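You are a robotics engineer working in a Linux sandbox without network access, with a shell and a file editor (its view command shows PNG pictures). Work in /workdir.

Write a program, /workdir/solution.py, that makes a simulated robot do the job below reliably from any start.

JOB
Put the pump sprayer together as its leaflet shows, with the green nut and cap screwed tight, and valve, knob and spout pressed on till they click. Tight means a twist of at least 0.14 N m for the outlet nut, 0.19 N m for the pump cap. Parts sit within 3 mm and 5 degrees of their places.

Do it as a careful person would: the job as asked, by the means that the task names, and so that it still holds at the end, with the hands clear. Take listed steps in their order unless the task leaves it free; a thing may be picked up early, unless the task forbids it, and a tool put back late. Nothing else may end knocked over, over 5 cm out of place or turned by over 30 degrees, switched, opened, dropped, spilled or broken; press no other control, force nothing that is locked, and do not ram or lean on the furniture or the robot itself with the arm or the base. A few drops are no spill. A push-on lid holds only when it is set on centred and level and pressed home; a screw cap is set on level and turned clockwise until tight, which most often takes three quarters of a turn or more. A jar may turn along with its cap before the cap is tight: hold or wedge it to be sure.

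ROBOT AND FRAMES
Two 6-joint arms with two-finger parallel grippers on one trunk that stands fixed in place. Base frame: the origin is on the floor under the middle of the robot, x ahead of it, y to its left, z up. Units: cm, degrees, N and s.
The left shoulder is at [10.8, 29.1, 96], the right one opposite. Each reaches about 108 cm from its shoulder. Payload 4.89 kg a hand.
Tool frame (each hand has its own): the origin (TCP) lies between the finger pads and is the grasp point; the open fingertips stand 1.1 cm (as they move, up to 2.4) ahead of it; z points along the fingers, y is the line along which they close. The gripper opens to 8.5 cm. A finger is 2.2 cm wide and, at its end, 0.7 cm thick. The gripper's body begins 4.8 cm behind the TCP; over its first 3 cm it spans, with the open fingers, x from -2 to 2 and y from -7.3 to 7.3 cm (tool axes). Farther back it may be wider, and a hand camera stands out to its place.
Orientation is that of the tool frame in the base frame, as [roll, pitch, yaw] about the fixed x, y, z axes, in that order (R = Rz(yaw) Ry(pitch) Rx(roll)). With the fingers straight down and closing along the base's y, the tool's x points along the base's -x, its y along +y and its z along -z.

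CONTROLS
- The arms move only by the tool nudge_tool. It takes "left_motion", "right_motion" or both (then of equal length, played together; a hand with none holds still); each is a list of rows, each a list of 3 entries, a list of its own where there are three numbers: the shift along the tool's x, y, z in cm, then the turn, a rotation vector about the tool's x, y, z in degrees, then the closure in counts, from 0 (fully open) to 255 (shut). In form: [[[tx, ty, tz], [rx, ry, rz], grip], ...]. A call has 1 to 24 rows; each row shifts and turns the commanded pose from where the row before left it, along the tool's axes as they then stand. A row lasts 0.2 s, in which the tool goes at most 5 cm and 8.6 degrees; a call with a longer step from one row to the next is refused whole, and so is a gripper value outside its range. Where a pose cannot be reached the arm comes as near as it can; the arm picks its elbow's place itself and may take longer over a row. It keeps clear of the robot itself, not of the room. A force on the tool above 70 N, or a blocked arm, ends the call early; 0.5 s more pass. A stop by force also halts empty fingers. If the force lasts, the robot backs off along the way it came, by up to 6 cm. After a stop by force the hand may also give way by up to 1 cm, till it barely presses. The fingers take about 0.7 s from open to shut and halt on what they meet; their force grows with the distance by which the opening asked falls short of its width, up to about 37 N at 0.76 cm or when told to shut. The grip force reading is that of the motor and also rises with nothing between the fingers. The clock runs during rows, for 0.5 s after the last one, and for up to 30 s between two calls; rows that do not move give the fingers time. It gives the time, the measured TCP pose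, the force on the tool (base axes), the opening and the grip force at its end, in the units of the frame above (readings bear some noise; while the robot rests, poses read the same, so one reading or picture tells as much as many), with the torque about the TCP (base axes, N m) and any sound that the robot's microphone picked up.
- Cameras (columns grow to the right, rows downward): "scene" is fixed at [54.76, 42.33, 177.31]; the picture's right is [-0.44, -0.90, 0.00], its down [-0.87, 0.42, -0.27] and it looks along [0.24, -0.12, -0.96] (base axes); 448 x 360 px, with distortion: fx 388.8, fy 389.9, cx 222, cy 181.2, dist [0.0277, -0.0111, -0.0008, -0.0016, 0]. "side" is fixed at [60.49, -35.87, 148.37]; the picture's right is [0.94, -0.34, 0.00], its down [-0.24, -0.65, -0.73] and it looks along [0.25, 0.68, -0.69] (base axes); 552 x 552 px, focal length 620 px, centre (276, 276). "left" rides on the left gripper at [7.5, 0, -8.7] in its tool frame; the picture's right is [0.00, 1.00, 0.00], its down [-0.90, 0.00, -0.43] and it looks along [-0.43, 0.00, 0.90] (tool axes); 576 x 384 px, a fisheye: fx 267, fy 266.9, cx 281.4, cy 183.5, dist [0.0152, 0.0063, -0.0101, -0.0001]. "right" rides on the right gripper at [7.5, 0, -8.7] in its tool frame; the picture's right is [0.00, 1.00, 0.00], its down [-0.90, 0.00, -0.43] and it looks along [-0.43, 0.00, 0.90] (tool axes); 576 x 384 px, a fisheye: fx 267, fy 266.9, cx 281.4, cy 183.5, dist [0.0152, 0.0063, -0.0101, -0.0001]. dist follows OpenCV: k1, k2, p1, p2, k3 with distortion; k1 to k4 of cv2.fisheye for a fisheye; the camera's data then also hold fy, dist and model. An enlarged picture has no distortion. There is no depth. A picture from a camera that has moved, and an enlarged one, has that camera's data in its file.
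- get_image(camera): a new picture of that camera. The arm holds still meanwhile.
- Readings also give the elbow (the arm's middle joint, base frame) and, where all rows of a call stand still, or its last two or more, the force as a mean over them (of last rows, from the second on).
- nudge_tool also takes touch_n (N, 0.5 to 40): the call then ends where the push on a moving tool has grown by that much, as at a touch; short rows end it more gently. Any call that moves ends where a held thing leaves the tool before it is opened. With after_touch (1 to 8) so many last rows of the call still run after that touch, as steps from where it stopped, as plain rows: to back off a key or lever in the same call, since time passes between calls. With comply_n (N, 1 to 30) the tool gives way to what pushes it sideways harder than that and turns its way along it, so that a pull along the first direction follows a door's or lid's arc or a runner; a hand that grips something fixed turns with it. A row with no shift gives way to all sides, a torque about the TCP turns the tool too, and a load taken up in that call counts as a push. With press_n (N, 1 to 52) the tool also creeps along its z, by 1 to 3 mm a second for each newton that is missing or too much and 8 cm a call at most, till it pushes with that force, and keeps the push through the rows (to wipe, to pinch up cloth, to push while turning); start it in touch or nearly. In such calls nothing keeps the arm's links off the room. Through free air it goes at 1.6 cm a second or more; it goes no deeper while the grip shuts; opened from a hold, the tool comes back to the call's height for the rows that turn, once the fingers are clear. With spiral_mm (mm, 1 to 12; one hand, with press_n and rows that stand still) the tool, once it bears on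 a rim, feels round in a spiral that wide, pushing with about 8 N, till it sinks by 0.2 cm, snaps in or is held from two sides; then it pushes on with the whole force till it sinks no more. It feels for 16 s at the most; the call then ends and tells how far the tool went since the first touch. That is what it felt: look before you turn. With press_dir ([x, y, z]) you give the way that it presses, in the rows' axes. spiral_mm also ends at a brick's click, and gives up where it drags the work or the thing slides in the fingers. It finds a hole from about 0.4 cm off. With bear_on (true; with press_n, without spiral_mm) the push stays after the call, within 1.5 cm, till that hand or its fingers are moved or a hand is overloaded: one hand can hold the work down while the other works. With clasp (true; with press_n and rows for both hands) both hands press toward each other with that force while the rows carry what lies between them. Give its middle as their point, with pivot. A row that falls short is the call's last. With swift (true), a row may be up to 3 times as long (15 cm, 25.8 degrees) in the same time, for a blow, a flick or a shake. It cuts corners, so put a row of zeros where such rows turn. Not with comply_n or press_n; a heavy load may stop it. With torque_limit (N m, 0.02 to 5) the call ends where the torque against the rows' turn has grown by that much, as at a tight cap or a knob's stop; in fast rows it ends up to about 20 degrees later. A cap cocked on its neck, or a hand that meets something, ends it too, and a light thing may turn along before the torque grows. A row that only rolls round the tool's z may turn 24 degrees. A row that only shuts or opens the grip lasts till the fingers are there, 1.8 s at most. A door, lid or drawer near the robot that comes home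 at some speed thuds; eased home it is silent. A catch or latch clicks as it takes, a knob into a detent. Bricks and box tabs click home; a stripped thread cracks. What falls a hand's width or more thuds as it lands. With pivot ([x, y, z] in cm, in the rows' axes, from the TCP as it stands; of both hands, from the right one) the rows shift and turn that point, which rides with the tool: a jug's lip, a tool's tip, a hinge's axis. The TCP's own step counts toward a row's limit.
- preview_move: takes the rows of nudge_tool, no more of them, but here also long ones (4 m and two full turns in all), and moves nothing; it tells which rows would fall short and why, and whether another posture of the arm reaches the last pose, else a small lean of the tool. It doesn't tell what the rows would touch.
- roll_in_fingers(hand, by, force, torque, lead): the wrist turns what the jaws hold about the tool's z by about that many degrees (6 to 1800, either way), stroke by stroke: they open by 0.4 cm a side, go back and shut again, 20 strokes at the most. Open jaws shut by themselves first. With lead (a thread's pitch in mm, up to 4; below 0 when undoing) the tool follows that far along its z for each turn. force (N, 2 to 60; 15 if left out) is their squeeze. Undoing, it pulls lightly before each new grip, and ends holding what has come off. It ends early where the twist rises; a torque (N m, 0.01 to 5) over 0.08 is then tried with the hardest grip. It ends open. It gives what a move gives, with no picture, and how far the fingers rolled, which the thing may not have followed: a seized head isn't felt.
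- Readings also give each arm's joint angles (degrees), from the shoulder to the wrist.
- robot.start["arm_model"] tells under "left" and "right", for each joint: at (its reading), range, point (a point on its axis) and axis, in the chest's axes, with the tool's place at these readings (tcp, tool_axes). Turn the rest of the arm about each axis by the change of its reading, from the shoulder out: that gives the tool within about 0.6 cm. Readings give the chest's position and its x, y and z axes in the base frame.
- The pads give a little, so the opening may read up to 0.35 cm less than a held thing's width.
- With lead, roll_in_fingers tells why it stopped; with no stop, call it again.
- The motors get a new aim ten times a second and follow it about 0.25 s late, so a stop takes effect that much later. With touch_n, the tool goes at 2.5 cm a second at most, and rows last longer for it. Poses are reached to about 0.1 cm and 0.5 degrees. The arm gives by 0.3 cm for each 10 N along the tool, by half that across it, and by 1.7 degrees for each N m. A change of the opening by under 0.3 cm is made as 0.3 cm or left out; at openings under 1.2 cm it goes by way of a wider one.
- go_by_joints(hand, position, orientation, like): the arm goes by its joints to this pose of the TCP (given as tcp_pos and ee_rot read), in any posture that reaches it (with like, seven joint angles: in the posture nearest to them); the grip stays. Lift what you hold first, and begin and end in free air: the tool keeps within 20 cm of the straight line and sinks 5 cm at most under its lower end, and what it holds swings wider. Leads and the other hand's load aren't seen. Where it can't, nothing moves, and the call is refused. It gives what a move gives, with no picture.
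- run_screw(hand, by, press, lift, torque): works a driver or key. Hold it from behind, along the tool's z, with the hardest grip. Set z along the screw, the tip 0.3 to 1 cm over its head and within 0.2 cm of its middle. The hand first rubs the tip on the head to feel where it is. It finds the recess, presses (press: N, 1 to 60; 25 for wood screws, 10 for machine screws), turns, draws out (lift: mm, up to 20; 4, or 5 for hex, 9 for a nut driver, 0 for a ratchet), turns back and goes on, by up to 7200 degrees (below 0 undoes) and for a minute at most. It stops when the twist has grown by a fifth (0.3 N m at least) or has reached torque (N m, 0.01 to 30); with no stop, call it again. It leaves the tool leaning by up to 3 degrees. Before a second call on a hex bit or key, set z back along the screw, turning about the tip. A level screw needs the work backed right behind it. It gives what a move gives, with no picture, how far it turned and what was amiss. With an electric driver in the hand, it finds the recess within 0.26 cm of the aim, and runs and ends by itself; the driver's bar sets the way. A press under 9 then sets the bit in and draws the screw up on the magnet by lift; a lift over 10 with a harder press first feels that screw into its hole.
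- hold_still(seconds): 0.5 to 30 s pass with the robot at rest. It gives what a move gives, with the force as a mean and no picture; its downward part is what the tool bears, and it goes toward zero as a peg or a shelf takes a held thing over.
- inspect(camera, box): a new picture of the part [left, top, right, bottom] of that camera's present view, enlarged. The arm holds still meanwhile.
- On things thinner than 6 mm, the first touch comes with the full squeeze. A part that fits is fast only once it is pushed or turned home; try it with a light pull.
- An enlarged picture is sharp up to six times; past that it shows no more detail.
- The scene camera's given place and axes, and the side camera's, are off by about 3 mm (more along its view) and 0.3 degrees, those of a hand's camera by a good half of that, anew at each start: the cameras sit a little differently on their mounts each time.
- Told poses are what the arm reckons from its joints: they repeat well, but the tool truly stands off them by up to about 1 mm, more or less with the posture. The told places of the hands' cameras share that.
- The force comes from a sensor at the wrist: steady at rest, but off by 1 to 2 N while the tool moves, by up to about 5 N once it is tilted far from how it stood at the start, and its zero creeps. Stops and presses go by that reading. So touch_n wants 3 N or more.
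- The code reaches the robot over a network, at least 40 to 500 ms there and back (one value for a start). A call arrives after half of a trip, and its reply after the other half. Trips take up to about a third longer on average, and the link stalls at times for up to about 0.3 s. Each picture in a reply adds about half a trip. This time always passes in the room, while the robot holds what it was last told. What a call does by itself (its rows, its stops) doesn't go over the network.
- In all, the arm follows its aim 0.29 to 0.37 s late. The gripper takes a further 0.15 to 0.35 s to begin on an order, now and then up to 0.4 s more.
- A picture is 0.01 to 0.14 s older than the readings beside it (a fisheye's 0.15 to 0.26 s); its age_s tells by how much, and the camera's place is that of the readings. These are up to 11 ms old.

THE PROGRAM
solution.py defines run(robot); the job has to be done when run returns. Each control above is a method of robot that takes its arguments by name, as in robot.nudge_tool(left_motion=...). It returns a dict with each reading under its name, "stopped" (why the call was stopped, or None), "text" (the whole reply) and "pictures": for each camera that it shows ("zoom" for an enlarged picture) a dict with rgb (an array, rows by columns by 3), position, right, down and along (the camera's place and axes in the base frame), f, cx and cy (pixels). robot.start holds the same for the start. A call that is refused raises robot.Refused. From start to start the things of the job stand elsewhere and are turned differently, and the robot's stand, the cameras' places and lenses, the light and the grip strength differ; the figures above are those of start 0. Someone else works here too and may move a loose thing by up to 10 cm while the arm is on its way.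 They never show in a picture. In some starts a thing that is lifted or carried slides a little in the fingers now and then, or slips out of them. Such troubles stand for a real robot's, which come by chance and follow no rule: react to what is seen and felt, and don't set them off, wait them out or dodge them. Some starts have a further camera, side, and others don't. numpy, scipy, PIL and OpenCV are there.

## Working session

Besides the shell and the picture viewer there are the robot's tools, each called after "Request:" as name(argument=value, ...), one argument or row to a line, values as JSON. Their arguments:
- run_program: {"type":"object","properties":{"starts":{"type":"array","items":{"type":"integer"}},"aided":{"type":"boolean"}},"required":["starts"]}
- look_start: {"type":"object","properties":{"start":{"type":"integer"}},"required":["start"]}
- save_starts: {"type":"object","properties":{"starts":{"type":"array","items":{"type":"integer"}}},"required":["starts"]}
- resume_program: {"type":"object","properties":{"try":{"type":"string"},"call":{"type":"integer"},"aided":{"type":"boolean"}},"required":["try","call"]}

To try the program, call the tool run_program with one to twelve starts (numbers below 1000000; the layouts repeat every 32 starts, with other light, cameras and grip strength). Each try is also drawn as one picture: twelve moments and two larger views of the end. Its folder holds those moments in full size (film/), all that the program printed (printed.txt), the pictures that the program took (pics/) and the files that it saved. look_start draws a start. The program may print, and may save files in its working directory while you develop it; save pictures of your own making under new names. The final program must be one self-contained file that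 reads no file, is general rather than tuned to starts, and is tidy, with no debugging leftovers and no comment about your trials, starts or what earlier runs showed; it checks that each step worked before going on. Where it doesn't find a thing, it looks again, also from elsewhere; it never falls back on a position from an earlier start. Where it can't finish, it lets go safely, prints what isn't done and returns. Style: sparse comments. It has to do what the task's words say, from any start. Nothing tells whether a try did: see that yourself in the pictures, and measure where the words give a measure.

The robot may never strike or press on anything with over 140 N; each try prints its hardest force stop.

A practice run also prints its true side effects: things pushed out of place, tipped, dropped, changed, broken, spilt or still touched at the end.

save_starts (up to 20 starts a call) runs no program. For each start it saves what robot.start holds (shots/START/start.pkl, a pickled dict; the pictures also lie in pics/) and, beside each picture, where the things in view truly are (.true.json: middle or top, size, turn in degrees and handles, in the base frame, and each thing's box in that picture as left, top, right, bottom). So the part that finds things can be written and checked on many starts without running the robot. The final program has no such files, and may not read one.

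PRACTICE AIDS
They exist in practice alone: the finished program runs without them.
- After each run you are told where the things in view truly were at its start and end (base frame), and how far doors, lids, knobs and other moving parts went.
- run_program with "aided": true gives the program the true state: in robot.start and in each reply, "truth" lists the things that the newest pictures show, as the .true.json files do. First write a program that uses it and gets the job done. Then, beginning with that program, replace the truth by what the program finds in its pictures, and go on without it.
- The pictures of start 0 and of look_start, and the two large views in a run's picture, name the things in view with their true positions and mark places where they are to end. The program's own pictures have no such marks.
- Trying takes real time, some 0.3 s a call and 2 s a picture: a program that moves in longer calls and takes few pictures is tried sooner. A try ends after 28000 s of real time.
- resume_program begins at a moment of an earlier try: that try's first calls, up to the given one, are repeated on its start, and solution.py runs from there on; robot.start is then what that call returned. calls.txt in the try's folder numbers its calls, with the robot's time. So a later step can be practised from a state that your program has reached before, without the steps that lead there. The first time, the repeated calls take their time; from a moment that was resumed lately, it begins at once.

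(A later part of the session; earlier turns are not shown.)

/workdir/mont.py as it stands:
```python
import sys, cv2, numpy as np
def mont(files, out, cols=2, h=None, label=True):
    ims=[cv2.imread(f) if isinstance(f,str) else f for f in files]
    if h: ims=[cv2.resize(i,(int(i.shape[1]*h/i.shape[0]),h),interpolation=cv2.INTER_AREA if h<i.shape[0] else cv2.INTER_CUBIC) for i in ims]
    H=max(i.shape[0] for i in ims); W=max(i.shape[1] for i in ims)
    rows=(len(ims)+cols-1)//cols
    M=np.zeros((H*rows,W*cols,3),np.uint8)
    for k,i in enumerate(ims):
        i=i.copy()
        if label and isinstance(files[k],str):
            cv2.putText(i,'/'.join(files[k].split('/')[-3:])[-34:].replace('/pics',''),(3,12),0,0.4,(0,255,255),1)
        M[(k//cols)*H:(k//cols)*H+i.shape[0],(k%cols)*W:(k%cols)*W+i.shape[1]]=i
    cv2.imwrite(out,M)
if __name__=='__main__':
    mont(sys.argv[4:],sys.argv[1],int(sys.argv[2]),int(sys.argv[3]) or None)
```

View /workdir/tmp/a.png

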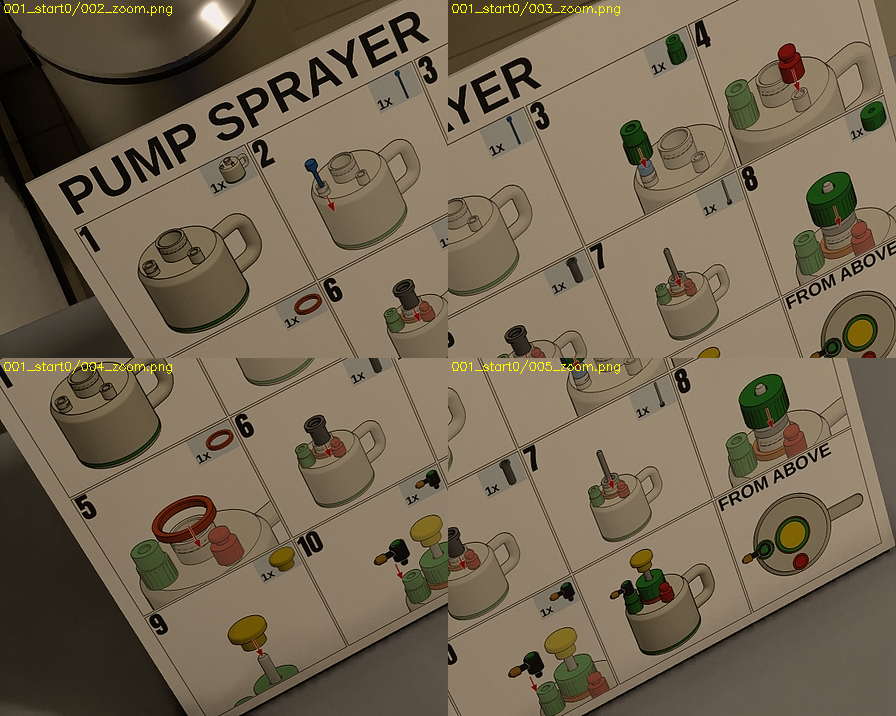

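View /workdir/tmp/b.png

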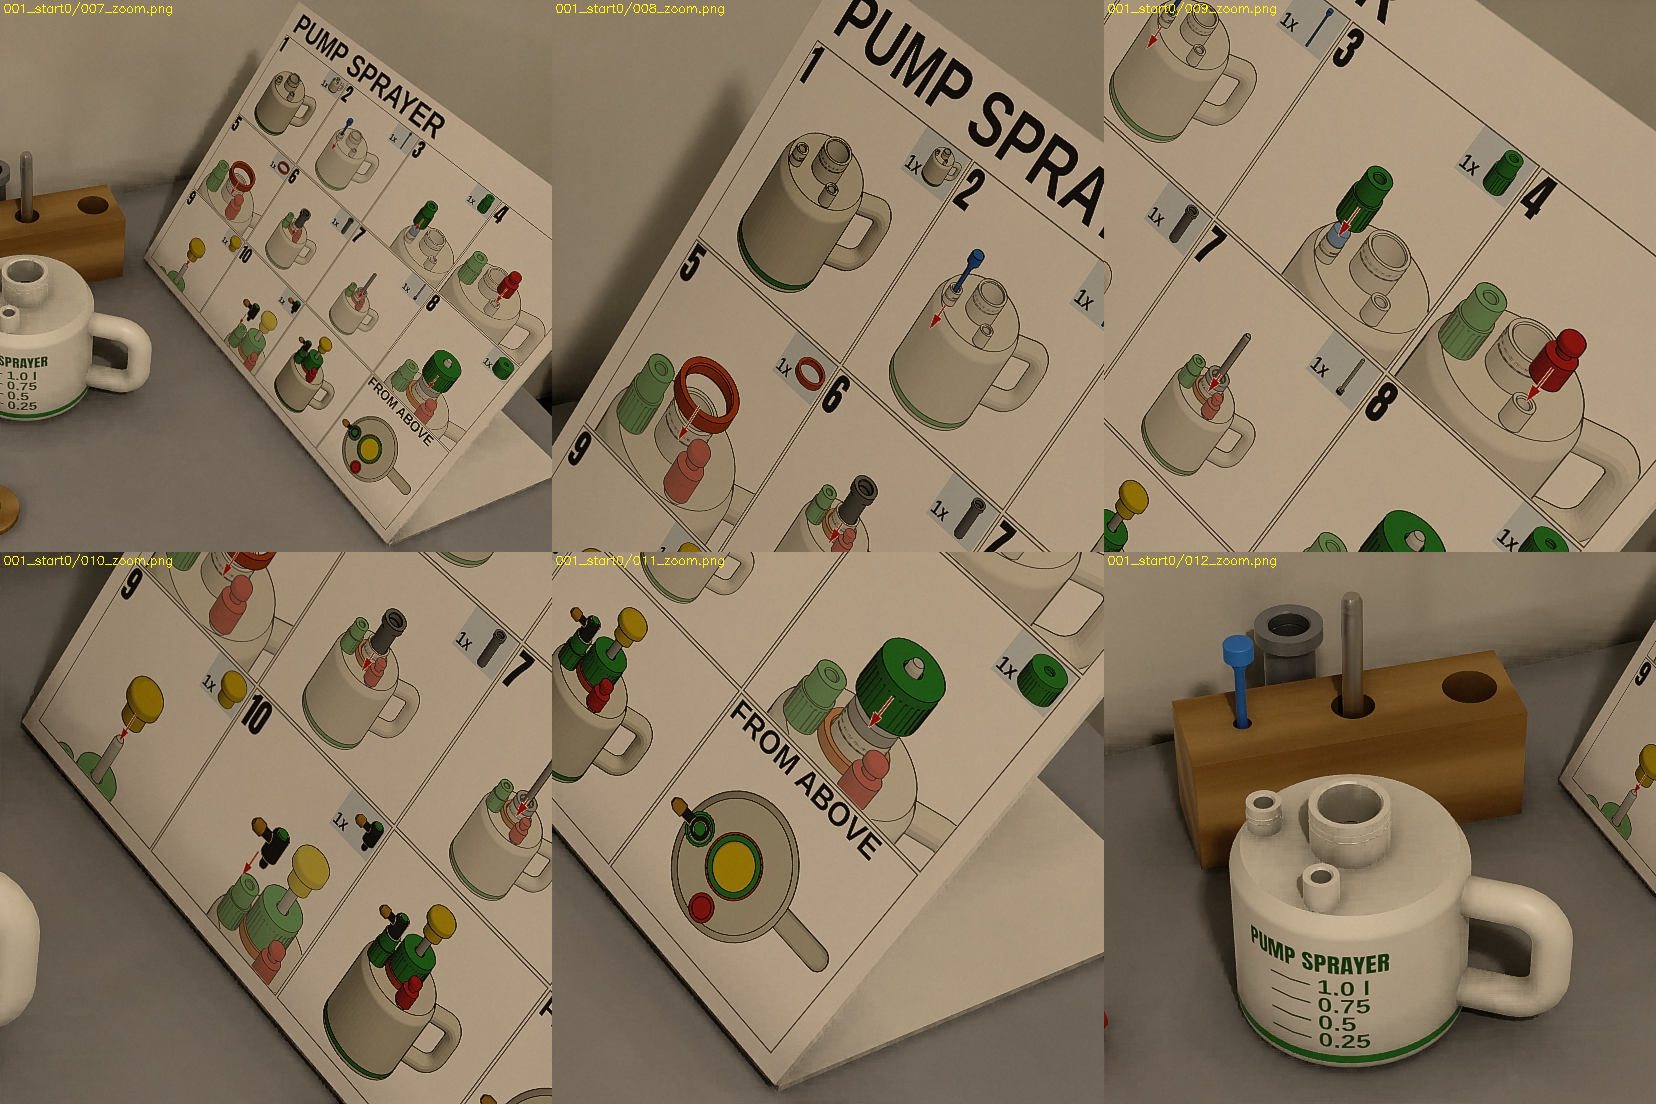

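```bash
cd /workdir; python3 mont.py tmp/a.png 4 0 $(for i in 0 1 2 3 4 5 6 7 8 9 10 11 12 13 14 15; do echo shots/$i/pics/000_scene.png; done); python3 mont.py tmp/b.png 4 450 $(for i in 0 1 2 3 4 5 6 7 8 9 10 11 12 13 14 15; do ls shots/$i/pics/000_side.png; done); python3 - <<'EOF'
import json,pickle,glob
for i in range(16):
    s=pickle.load(open(f'shots/{i}/start.pkl','rb'))
    T={}
    for f in glob.glob(f'shots/{i}/pics/*.true.json'):
        for t in json.load(open(f))['things']: T[t['name']]=t
    print(i,list(s['pictures']),s['left_tcp_pos'],s['right_tcp_pos'],s['chest position'],s['pictures']['scene']['position'], s['pictures']['scene']['rgb'].shape,s['pictures']['left']['rgb'].shape)
    for n in sorted(T):
        t=T[n]; print('    ',n,t['centre'],t['size'],t['yaw'],t['tilt'],t['foot_top_z'])
EOF
```

```text
0 ['scene', 'right', 'left', 'side'] [42.83, 41.29, 109.54] [56.0, -0.39, 107.44] [0.01, 0.0, 95.98] [ 54.76  42.33 177.31] (360, 448, 3) (384, 576, 3)
     outlet nut [103.5, 4.9, 73.4] [2.9, 2.8, 4.0] -76.0 90 [72.0, 74.8]
     pump barrel [89.3, 59.3, 76.9] [4.1, 4.1, 9.9] 7.0 0 [72.0, 81.9]
     pump cap [67.0, 5.2, 73.5] [5.2, 5.2, 3.1] 177.0 0 [72.0, 75.1]
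     pump knob [77.6, 12.4, 73.5] [4.2, 4.2, 3.0] -14.0 0 [72.0, 75.0]
     pump plunger [91.2, 53.5, 80.0] [2.3, 2.3, 13.7] -95.0 0 [73.2, 86.9]
     safety valve [70.6, 39.6, 73.2] [2.5, 2.5, 3.2] -138.0 90 [72.0, 74.5]
     sealing ring [90.1, 6.8, 72.4] [5.6, 5.6, 0.8] -141.0 0 [72.0, 72.8]
     spray spout [69.6, 56.9, 72.9] [4.8, 2.1, 4.0] -61.0 90 [71.5, 74.2]
     sprayer tank [88.3, 36.9, 78.5] [18.4, 12.4, 13.0] -37.0 0 [72.0, 85.0]
     suction tube [84.8, 54.0, 79.1] [1.7, 1.7, 11.8] -95.0 0 [73.2, 85.0]
1 ['scene', 'right', 'left', 'side'] [39.17, 40.08, 104.44] [55.8, -4.99, 103.9] [-0.0, -0.02, 96.02] [ 31.93  32.59 171.87] (360, 448, 3) (384, 576, 3)
     outlet nut [79.4, -2.3, 73.4] [2.9, 2.8, 4.0] -157.0 90 [72.0, 74.8]
     pump barrel [78.8, 53.6, 76.9] [4.1, 4.1, 9.9] -47.0 0 [72.0, 81.9]
     pump cap [83.7, 19.4, 73.5] [5.2, 5.2, 3.1] 163.0 0 [72.0, 75.1]
     pump knob [59.6, 18.4, 73.5] [4.2, 4.2, 3.0] -111.0 0 [72.0, 75.0]
     pump plunger [78.2, 47.7, 80.0] [2.3, 2.3, 13.7] -64.0 0 [73.2, 86.9]
     safety valve [57.7, 35.9, 73.2] [2.5, 2.5, 3.2] 19.0 90 [72.0, 74.5]
     sealing ring [61.2, 9.1, 72.4] [5.6, 5.6, 0.8] 44.0 0 [72.0, 72.8]
     spout rest [67.2, 19.3, 73.2] [5.6, 5.6, 2.4] -90.0 0 [72.0, 74.4]
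     spray spout [66.6, -1.2, 72.9] [4.8, 2.1, 4.0] -151.0 90 [71.5, 74.2]
     sprayer tank [81.9, 31.2, 78.5] [18.4, 12.4, 13.0] -176.0 0 [72.0, 85.0]
     suction tube [72.3, 44.9, 79.1] [1.7, 1.7, 11.8] -64.0 0 [73.2, 85.0]
2 ['scene', 'right', 'left', 'side'] [55.75, 54.89, 103.37] [55.99, 2.12, 105.45] [-0.03, -0.0, 95.99] [ 46.2   21.17 170.18] (360, 448, 3) (384, 576, 3)
     outlet nut [56.9, 19.8, 73.4] [2.9, 2.8, 4.0] 48.0 90 [72.0, 74.8]
     parts block [69.5, 55.0, 75.7] [6.4, 19.5, 7.5] -90.0 0 [72.0, 79.5]
     pump barrel [65.4, 63.2, 76.9] [4.1, 4.1, 9.9] -178.0 0 [72.0, 81.9]
     pump cap [71.2, 21.5, 73.5] [5.2, 5.2, 3.1] -100.0 0 [72.0, 75.1]
     pump knob [84.7, 21.9, 73.5] [4.2, 4.2, 3.0] -77.0 0 [72.0, 75.0]
     pump plunger [69.7, 55.0, 80.0] [2.3, 2.3, 13.7] -90.0 0 [73.2, 86.9]
     safety valve [88.2, 39.6, 73.2] [2.5, 2.5, 3.2] 89.0 90 [72.0, 74.5]
     sealing ring [77.0, 10.2, 72.4] [5.6, 5.6, 0.8] -95.0 0 [72.0, 72.8]
     spout rest [62.2, 29.3, 73.2] [5.6, 5.6, 2.4] -90.0 0 [72.0, 74.4]
     spray spout [65.2, 5.3, 72.9] [4.8, 2.1, 4.0] 39.0 90 [71.5, 74.2]
     sprayer tank [74.7, 37.8, 78.5] [18.4, 12.4, 13.0] -97.0 0 [72.0, 85.0]
     suction tube [63.2, 55.0, 79.1] [1.7, 1.7, 11.8] -90.0 0 [73.2, 85.0]
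3 ['scene', 'right', 'left', 'side'] [44.44, 34.13, 101.07] [55.97, -2.3, 103.41] [0.0, -0.0, 96.01] [ 59.65  10.94 177.24] (360, 448, 3) (384, 576, 3)
     outlet nut [83.4, 9.5, 73.4] [2.9, 2.8, 4.0] -68.0 90 [72.0, 74.8]
     pump barrel [62.6, 37.8, 76.9] [4.1, 4.1, 9.9] 131.0 0 [72.0, 81.9]
     pump cap [66.1, 4.9, 73.5] [5.2, 5.2, 3.1] -134.0 0 [72.0, 75.1]
     pump knob [65.5, -3.3, 73.5] [4.2, 4.2, 3.0] 126.0 0 [72.0, 75.0]
     pump plunger [86.3, 47.0, 80.0] [2.3, 2.3, 13.7] -83.0 0 [73.2, 86.9]
     safety valve [85.2, 0.4, 73.2] [2.5, 2.5, 3.2] -161.0 90 [72.0, 74.5]
     sealing ring [64.8, 29.3, 72.4] [5.6, 5.6, 0.8] -8.0 0 [72.0, 72.8]
     spout rest [72.2, 19.3, 73.2] [5.6, 5.6, 2.4] -90.0 0 [72.0, 74.4]
     spray spout [74.7, 5.7, 72.9] [4.8, 2.1, 4.0] -67.0 90 [71.5, 74.2]
     sprayer tank [80.7, 30.5, 78.5] [18.4, 12.4, 13.0] -35.0 0 [72.0, 85.0]
     suction tube [79.8, 46.2, 79.1] [1.7, 1.7, 11.8] -83.0 0 [73.2, 85.0]
4 ['scene', 'right', 'left', 'side'] [46.69, -8.32, 105.59] [35.09, -48.65, 110.71] [0.01, -0.0, 96.01] [ 60.26  -3.56 170.91] (360, 448, 3) (384, 576, 3)
     outlet nut [54.8, -62.1, 73.4] [2.9, 2.8, 4.0] 40.0 90 [72.0, 74.8]
     pump barrel [94.1, -32.3, 76.9] [4.1, 4.1, 9.9] -47.0 0 [72.0, 81.9]
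     pump cap [60.5, -24.8, 73.5] [5.2, 5.2, 3.1] 165.0 0 [72.0, 75.1]
     pump knob [63.0, -50.8, 73.5] [4.2, 4.2, 3.0] -155.0 0 [72.0, 75.0]
     pump plunger [82.4, -24.1, 80.0] [2.3, 2.3, 13.7] -131.0 0 [73.2, 86.9]
     safety valve [66.7, -57.7, 73.2] [2.5, 2.5, 3.2] -132.0 90 [72.0, 74.5]
     sealing ring [46.1, -42.1, 72.4] [5.6, 5.6, 0.8] 5.0 0 [72.0, 72.8]
     spray spout [54.5, -47.8, 72.9] [4.8, 2.1, 4.0] 90.0 90 [71.5, 74.2]
     sprayer tank [72.5, -36.3, 78.5] [18.4, 12.4, 13.0] -74.0 0 [72.0, 85.0]
     suction tube [77.5, -19.8, 79.1] [1.7, 1.7, 11.8] -131.0 0 [73.2, 85.0]
5 ['scene', 'right', 'left', 'side'] [36.56, 42.52, 104.06] [55.85, 3.65, 103.68] [-0.0, -0.0, 96.0] [ 40.1   38.01 178.8 ] (360, 448, 3) (384, 576, 3)
     outlet nut [80.0, 10.2, 73.4] [2.9, 2.8, 4.0] 107.0 90 [72.0, 74.8]
     parts block [68.9, 44.8, 75.7] [6.4, 19.5, 7.5] -84.0 0 [72.0, 79.5]
     pump barrel [65.2, 53.1, 76.9] [4.1, 4.1, 9.9] -10.0 0 [72.0, 81.9]
     pump cap [54.1, 43.3, 73.5] [5.2, 5.2, 3.1] 162.0 0 [72.0, 75.1]
     pump knob [87.0, 51.0, 73.5] [4.2, 4.2, 3.0] -125.0 0 [72.0, 75.0]
     pump plunger [69.1, 44.8, 80.0] [2.3, 2.3, 13.7] -84.0 0 [73.2, 86.9]
     safety valve [52.3, 14.4, 73.2] [2.5, 2.5, 3.2] -162.0 90 [72.0, 74.5]
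     sealing ring [58.9, 31.6, 72.4] [5.6, 5.6, 0.8] -27.0 0 [72.0, 72.8]
     spout rest [62.2, 19.3, 73.2] [5.6, 5.6, 2.4] -90.0 0 [72.0, 74.4]
     spray spout [63.2, -0.1, 72.9] [4.8, 2.1, 4.0] -92.0 90 [71.5, 74.2]
     sprayer tank [75.5, 26.1, 78.5] [18.4, 12.4, 13.0] -98.0 0 [72.0, 85.0]
     suction tube [62.7, 44.1, 79.1] [1.7, 1.7, 11.8] -84.0 0 [73.2, 85.0]
6 ['scene', 'right', 'left', 'side'] [44.1, 45.61, 108.17] [55.96, -2.8, 104.1] [0.01, 0.01, 96.0] [ 38.65  28.18 172.21] (360, 448, 3) (384, 576, 3)
     outlet nut [70.8, -2.6, 73.4] [2.9, 2.8, 4.0] -116.0 90 [72.0, 74.8]
     pump barrel [59.6, 26.0, 76.9] [4.1, 4.1, 9.9] 23.0 0 [72.0, 81.9]
     pump cap [64.3, 9.7, 73.5] [5.2, 5.2, 3.1] 20.0 0 [72.0, 75.1]
     pump knob [89.9, 13.2, 73.5] [4.2, 4.2, 3.0] 77.0 0 [72.0, 75.0]
     pump plunger [80.4, 47.8, 80.0] [2.3, 2.3, 13.7] -108.0 0 [73.2, 86.9]
     safety valve [85.7, 4.7, 73.2] [2.5, 2.5, 3.2] 4.0 90 [72.0, 74.5]
     sealing ring [58.6, 31.2, 72.4] [5.6, 5.6, 0.8] 93.0 0 [72.0, 72.8]
     spout rest [67.2, 19.3, 73.2] [5.6, 5.6, 2.4] -90.0 0 [72.0, 74.4]
     spray spout [60.0, 36.0, 72.9] [4.8, 2.1, 4.0] 67.0 90 [71.5, 74.2]
     sprayer tank [75.7, 30.5, 78.5] [18.4, 12.4, 13.0] -35.0 0 [72.0, 85.0]
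     suction tube [74.2, 49.8, 79.1] [1.7, 1.7, 11.8] -108.0 0 [73.2, 85.0]
7 ['scene', 'right', 'left', 'side'] [47.85, 38.28, 108.1] [54.88, -11.34, 109.89] [0.01, -0.01, 96.0] [ 50.78   3.33 176.23] (360, 448, 3) (384, 576, 3)
     outlet nut [68.1, 32.3, 73.4] [2.9, 2.8, 4.0] 51.0 90 [72.0, 74.8]
     parts block [75.4, 46.9, 75.7] [6.4, 19.5, 7.5] -94.0 0 [72.0, 79.5]
     pump barrel [93.1, 51.0, 76.9] [4.1, 4.1, 9.9] 144.0 0 [72.0, 81.9]
     pump cap [76.7, -3.1, 73.5] [5.2, 5.2, 3.1] -101.0 0 [72.0, 75.1]
     pump knob [89.2, 11.8, 73.5] [4.2, 4.2, 3.0] -116.0 0 [72.0, 75.0]
     pump plunger [75.6, 46.9, 80.0] [2.3, 2.3, 13.7] -94.0 0 [73.2, 86.9]
     safety valve [64.2, 12.3, 73.2] [2.5, 2.5, 3.2] -89.0 90 [72.0, 74.5]
     sealing ring [94.8, 4.4, 72.4] [5.6, 5.6, 0.8] 3.0 0 [72.0, 72.8]
     spray spout [72.2, 3.9, 72.9] [4.8, 2.1, 4.0] 9.0 90 [71.5, 74.2]
     sprayer tank [82.5, 33.4, 78.5] [18.4, 12.4, 13.0] -2.0 0 [72.0, 85.0]
     suction tube [69.2, 47.4, 79.1] [1.7, 1.7, 11.8] -94.0 0 [73.2, 85.0]
8 ['scene', 'right', 'left', 'side'] [46.06, 49.7, 104.62] [55.94, -4.4, 106.1] [0.01, -0.0, 95.99] [ 41.08  30.63 170.44] (360, 448, 3) (384, 576, 3)
     outlet nut [62.8, 11.7, 73.4] [2.9, 2.8, 4.0] -7.0 90 [72.0, 74.8]
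     parts block [76.2, 59.5, 75.7] [6.4, 19.5, 7.5] -79.0 0 [72.0, 79.5]
     pump barrel [64.9, 44.3, 76.9] [4.1, 4.1, 9.9] -150.0 0 [72.0, 81.9]
     pump cap [64.5, 29.8, 73.5] [5.2, 5.2, 3.1] 96.0 0 [72.0, 75.1]
     pump knob [76.9, 16.4, 73.5] [4.2, 4.2, 3.0] 87.0 0 [72.0, 75.0]
     pump plunger [76.4, 59.5, 80.0] [2.3, 2.3, 13.7] -79.0 0 [73.2, 86.9]
     safety valve [85.6, 26.4, 73.2] [2.5, 2.5, 3.2] 175.0 90 [72.0, 74.5]
     sealing ring [79.8, 8.7, 72.4] [5.6, 5.6, 0.8] -6.0 0 [72.0, 72.8]
     spray spout [62.5, 19.7, 72.9] [4.8, 2.1, 4.0] 50.0 90 [71.5, 74.2]
     sprayer tank [83.3, 43.7, 78.5] [18.4, 12.4, 13.0] -21.0 0 [72.0, 85.0]
     suction tube [70.1, 58.2, 79.1] [1.7, 1.7, 11.8] -79.0 0 [73.2, 85.0]
9 ['scene', 'right', 'left', 'side'] [51.27, 50.72, 103.95] [56.01, 1.13, 103.93] [-0.0, 0.01, 95.99] [ 47.04  20.78 173.76] (360, 448, 3) (384, 576, 3)
     outlet nut [66.6, 16.1, 73.4] [2.9, 2.8, 4.0] 39.0 90 [72.0, 74.8]
     parts block [69.0, 53.2, 75.7] [6.4, 19.5, 7.5] -73.0 0 [72.0, 79.5]
     pump barrel [87.5, 54.3, 76.9] [4.1, 4.1, 9.9] -110.0 0 [72.0, 81.9]
     pump cap [72.6, 5.3, 73.5] [5.2, 5.2, 3.1] 100.0 0 [72.0, 75.1]
     pump knob [78.6, 17.6, 73.5] [4.2, 4.2, 3.0] 165.0 0 [72.0, 75.0]
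     pump plunger [69.2, 53.3, 80.0] [2.3, 2.3, 13.7] -73.0 0 [73.2, 86.9]
     safety valve [59.6, 26.7, 73.2] [2.5, 2.5, 3.2] -89.0 90 [72.0, 74.5]
     sealing ring [88.7, 4.7, 72.4] [5.6, 5.6, 0.8] -7.0 0 [72.0, 72.8]
     spout rest [67.2, 24.3, 73.2] [5.6, 5.6, 2.4] -90.0 0 [72.0, 74.4]
     spray spout [56.7, 35.0, 72.9] [4.8, 2.1, 4.0] -61.0 90 [71.5, 74.2]
     sprayer tank [80.4, 34.0, 78.5] [18.4, 12.4, 13.0] -41.0 0 [72.0, 85.0]
     suction tube [63.0, 51.3, 79.1] [1.7, 1.7, 11.8] -73.0 0 [73.2, 85.0]
10 ['scene', 'right', 'left', 'side'] [38.16, 41.06, 110.42] [47.44, 1.06, 111.04] [0.01, 0.01, 96.01] [ 52.52  28.59 213.94] (360, 448, 3) (384, 576, 3)
     outlet nut [106.5, 11.0, 73.4] [2.9, 2.8, 4.0] -160.0 90 [72.0, 74.8]
     pump barrel [98.5, 17.3, 76.9] [4.1, 4.1, 9.9] 158.0 0 [72.0, 81.9]
     pump cap [81.4, 13.1, 73.5] [5.2, 5.2, 3.1] 91.0 0 [72.0, 75.1]
     pump knob [71.8, 23.4, 73.5] [4.2, 4.2, 3.0] 69.0 0 [72.0, 75.0]
     pump plunger [90.6, 54.7, 80.0] [2.3, 2.3, 13.7] -83.0 0 [73.2, 86.9]
     safety valve [76.9, 39.5, 73.2] [2.5, 2.5, 3.2] -59.0 90 [72.0, 74.5]
     sealing ring [84.9, 4.8, 72.4] [5.6, 5.6, 0.8] 121.0 0 [72.0, 72.8]
     spray spout [98.8, 7.8, 72.9] [4.8, 2.1, 4.0] 123.0 90 [71.5, 74.2]
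     sprayer tank [91.6, 38.2, 78.5] [18.4, 12.4, 13.0] 3.0 0 [72.0, 85.0]
     suction tube [84.1, 53.9, 79.1] [1.7, 1.7, 11.8] -83.0 0 [73.2, 85.0]
11 ['scene', 'right', 'left', 'side'] [49.02, 46.69, 104.47] [44.02, -45.6, 101.67] [0.01, -0.04, 95.99] [ 28.03  21.34 224.98] (360, 448, 3) (384, 576, 3)
     carton leaflet [73.1, -40.8, 85.3] [42.0, 19.3, 26.5] 90.0 0 [72.0, 98.5]
     outlet nut [79.6, 8.1, 73.4] [2.9, 2.8, 4.0] -46.0 90 [72.0, 74.8]
     parts block [71.6, 56.1, 75.7] [6.4, 19.5, 7.5] -93.0 0 [72.0, 79.5]
     pump barrel [89.1, 55.3, 76.9] [4.1, 4.1, 9.9] -58.0 0 [72.0, 81.9]
     pump cap [87.9, 16.2, 73.5] [5.2, 5.2, 3.1] -59.0 0 [72.0, 75.1]
     pump knob [82.0, 25.4, 73.5] [4.2, 4.2, 3.0] 125.0 0 [72.0, 75.0]
     pump plunger [71.8, 56.1, 80.0] [2.3, 2.3, 13.7] -93.0 0 [73.2, 86.9]
     safety valve [75.5, 19.7, 73.2] [2.5, 2.5, 3.2] 36.0 90 [72.0, 74.5]
     sealing ring [58.7, 20.7, 72.4] [5.6, 5.6, 0.8] 12.0 0 [72.0, 72.8]
     spout rest [67.2, 29.3, 73.2] [5.6, 5.6, 2.4] -90.0 0 [72.0, 74.4]
     spray spout [61.8, 37.7, 72.9] [4.8, 2.1, 4.0] -99.0 90 [71.5, 74.2]
     sprayer tank [75.7, 40.5, 78.5] [18.4, 12.4, 13.0] -35.0 0 [72.0, 85.0]
     suction tube [65.3, 56.4, 79.1] [1.7, 1.7, 11.8] -93.0 0 [73.2, 85.0]
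12 ['scene', 'right', 'left', 'side'] [53.66, 49.8, 110.13] [55.88, -3.84, 108.78] [-0.01, -0.0, 95.99] [ 36.62  25.85 208.16] (360, 448, 3) (384, 576, 3)
     outlet nut [64.5, 21.0, 73.4] [2.9, 2.8, 4.0] -169.0 90 [72.0, 74.8]
     parts block [78.7, 54.0, 75.7] [6.4, 19.5, 7.5] -62.0 0 [72.0, 79.5]
     pump barrel [85.7, 20.0, 76.9] [4.1, 4.1, 9.9] -36.0 0 [72.0, 81.9]
     pump cap [72.5, 16.1, 73.5] [5.2, 5.2, 3.1] 81.0 0 [72.0, 75.1]
     pump knob [64.3, 44.2, 73.5] [4.2, 4.2, 3.0] -3.0 0 [72.0, 75.0]
     pump plunger [78.9, 54.1, 80.0] [2.3, 2.3, 13.7] -62.0 0 [73.2, 86.9]
     safety valve [71.6, 5.9, 73.2] [2.5, 2.5, 3.2] -18.0 90 [72.0, 74.5]
     sealing ring [81.8, 7.1, 72.4] [5.6, 5.6, 0.8] -59.0 0 [72.0, 72.8]
     spray spout [81.6, 6.6, 73.5] [4.8, 2.1, 4.0] 153.0 93 [72.1, 74.9]
     sprayer tank [88.0, 34.8, 78.5] [18.4, 12.4, 13.0] 81.0 0 [72.0, 85.0]
     suction tube [73.2, 51.0, 79.1] [1.7, 1.7, 11.8] -62.0 0 [73.2, 85.0]
13 ['scene', 'right', 'left', 'side'] [61.33, 44.29, 110.33] [55.9, -3.64, 107.13] [0.03, 0.01, 95.98] [ 45.31   1.67 172.22] (360, 448, 3) (384, 576, 3)
     outlet nut [91.1, 11.3, 73.4] [2.9, 2.8, 4.0] -84.0 90 [72.0, 74.8]
     parts block [78.1, 50.0, 75.7] [6.4, 19.5, 7.5] -92.0 0 [72.0, 79.5]
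     pump barrel [70.6, 55.6, 76.9] [4.1, 4.1, 9.9] -111.0 0 [72.0, 81.9]
     pump cap [62.7, 37.6, 73.5] [5.2, 5.2, 3.1] -96.0 0 [72.0, 75.1]
     pump knob [78.0, 10.3, 73.5] [4.2, 4.2, 3.0] 109.0 0 [72.0, 75.0]
     pump plunger [78.3, 50.0, 80.0] [2.3, 2.3, 13.7] -92.0 0 [73.2, 86.9]
     safety valve [94.0, 2.6, 73.2] [2.5, 2.5, 3.2] -148.0 90 [72.0, 74.5]
     sealing ring [67.1, 8.8, 72.4] [5.6, 5.6, 0.8] -175.0 0 [72.0, 72.8]
     spout rest [72.2, 24.3, 73.2] [5.6, 5.6, 2.4] -90.0 0 [72.0, 74.4]
     spray spout [63.1, 23.9, 72.9] [4.8, 2.1, 4.0] 24.0 90 [71.5, 74.2]
     sprayer tank [84.5, 27.1, 78.5] [18.4, 12.4, 13.0] -94.0 0 [72.0, 85.0]
     suction tube [71.8, 50.3, 79.1] [1.7, 1.7, 11.8] -92.0 0 [73.2, 85.0]
14 ['scene', 'right', 'left', 'side'] [47.39, 1.1, 110.03] [48.89, -41.89, 107.77] [-0.0, -0.0, 96.02] [ 30.82 -18.78 171.76] (360, 448, 3) (384, 576, 3)
     outlet nut [57.9, -55.3, 73.4] [2.9, 2.8, 4.0] -48.0 90 [72.0, 74.8]
     pump barrel [85.9, -8.4, 76.9] [4.1, 4.1, 9.9] -37.0 0 [72.0, 81.9]
     pump cap [56.5, -11.9, 73.5] [5.2, 5.2, 3.1] -149.0 0 [72.0, 75.1]
     pump knob [62.2, -31.1, 73.5] [4.2, 4.2, 3.0] 171.0 0 [72.0, 75.0]
     pump plunger [77.0, -2.1, 80.0] [2.3, 2.3, 13.7] -154.0 0 [73.2, 86.9]
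     safety valve [49.2, -23.8, 73.2] [2.5, 2.5, 3.2] 28.0 90 [72.0, 74.5]
     sealing ring [70.5, -39.4, 72.4] [5.6, 5.6, 0.8] -49.0 0 [72.0, 72.8]
     spout rest [57.6, -23.3, 73.2] [5.6, 5.6, 2.4] -135.0 0 [72.0, 74.4]
     spray spout [59.2, -41.3, 72.9] [4.8, 2.1, 4.0] 150.0 90 [71.5, 74.2]
     sprayer tank [72.2, -20.1, 78.5] [18.4, 12.4, 13.0] -65.0 0 [72.0, 85.0]
     suction tube [74.1, 3.8, 79.1] [1.7, 1.7, 11.8] -154.0 0 [73.2, 85.0]
15 ['scene', 'right', 'left', 'side'] [43.37, 46.37, 106.75] [55.95, 3.12, 104.73] [-0.01, -0.0, 95.99] [ 39.46  19.34 171.36] (360, 448, 3) (384, 576, 3)
     outlet nut [87.4, 7.5, 73.4] [2.9, 2.8, 4.0] 63.0 90 [72.0, 74.8]
     parts block [68.7, 49.1, 75.7] [6.4, 19.5, 7.5] -88.0 0 [72.0, 79.5]
     pump barrel [74.8, 56.5, 76.9] [4.1, 4.1, 9.9] 25.0 0 [72.0, 81.9]
     pump cap [62.2, 11.8, 73.5] [5.2, 5.2, 3.1] -39.0 0 [72.0, 75.1]
     pump knob [76.5, 8.0, 73.5] [4.2, 4.2, 3.0] -155.0 0 [72.0, 75.0]
     pump plunger [68.9, 49.1, 80.0] [2.3, 2.3, 13.7] -88.0 0 [73.2, 86.9]
     safety valve [59.2, 20.5, 73.2] [2.5, 2.5, 3.2] 147.0 90 [72.0, 74.5]
     sealing ring [78.5, 18.9, 72.4] [5.6, 5.6, 0.8] -157.0 0 [72.0, 72.8]
     spout rest [67.2, 24.3, 73.2] [5.6, 5.6, 2.4] -90.0 0 [72.0, 74.4]
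     spray spout [75.7, 22.1, 72.7] [4.8, 2.1, 4.0] 40.0 66 [70.1, 75.3]
     sprayer tank [73.9, 35.4, 78.5] [18.4, 12.4, 13.0] 3.0 0 [72.0, 85.0]
     suction tube [62.4, 48.9, 79.1] [1.7, 1.7, 11.8] -88.0 0 [73.2, 85.0]
```

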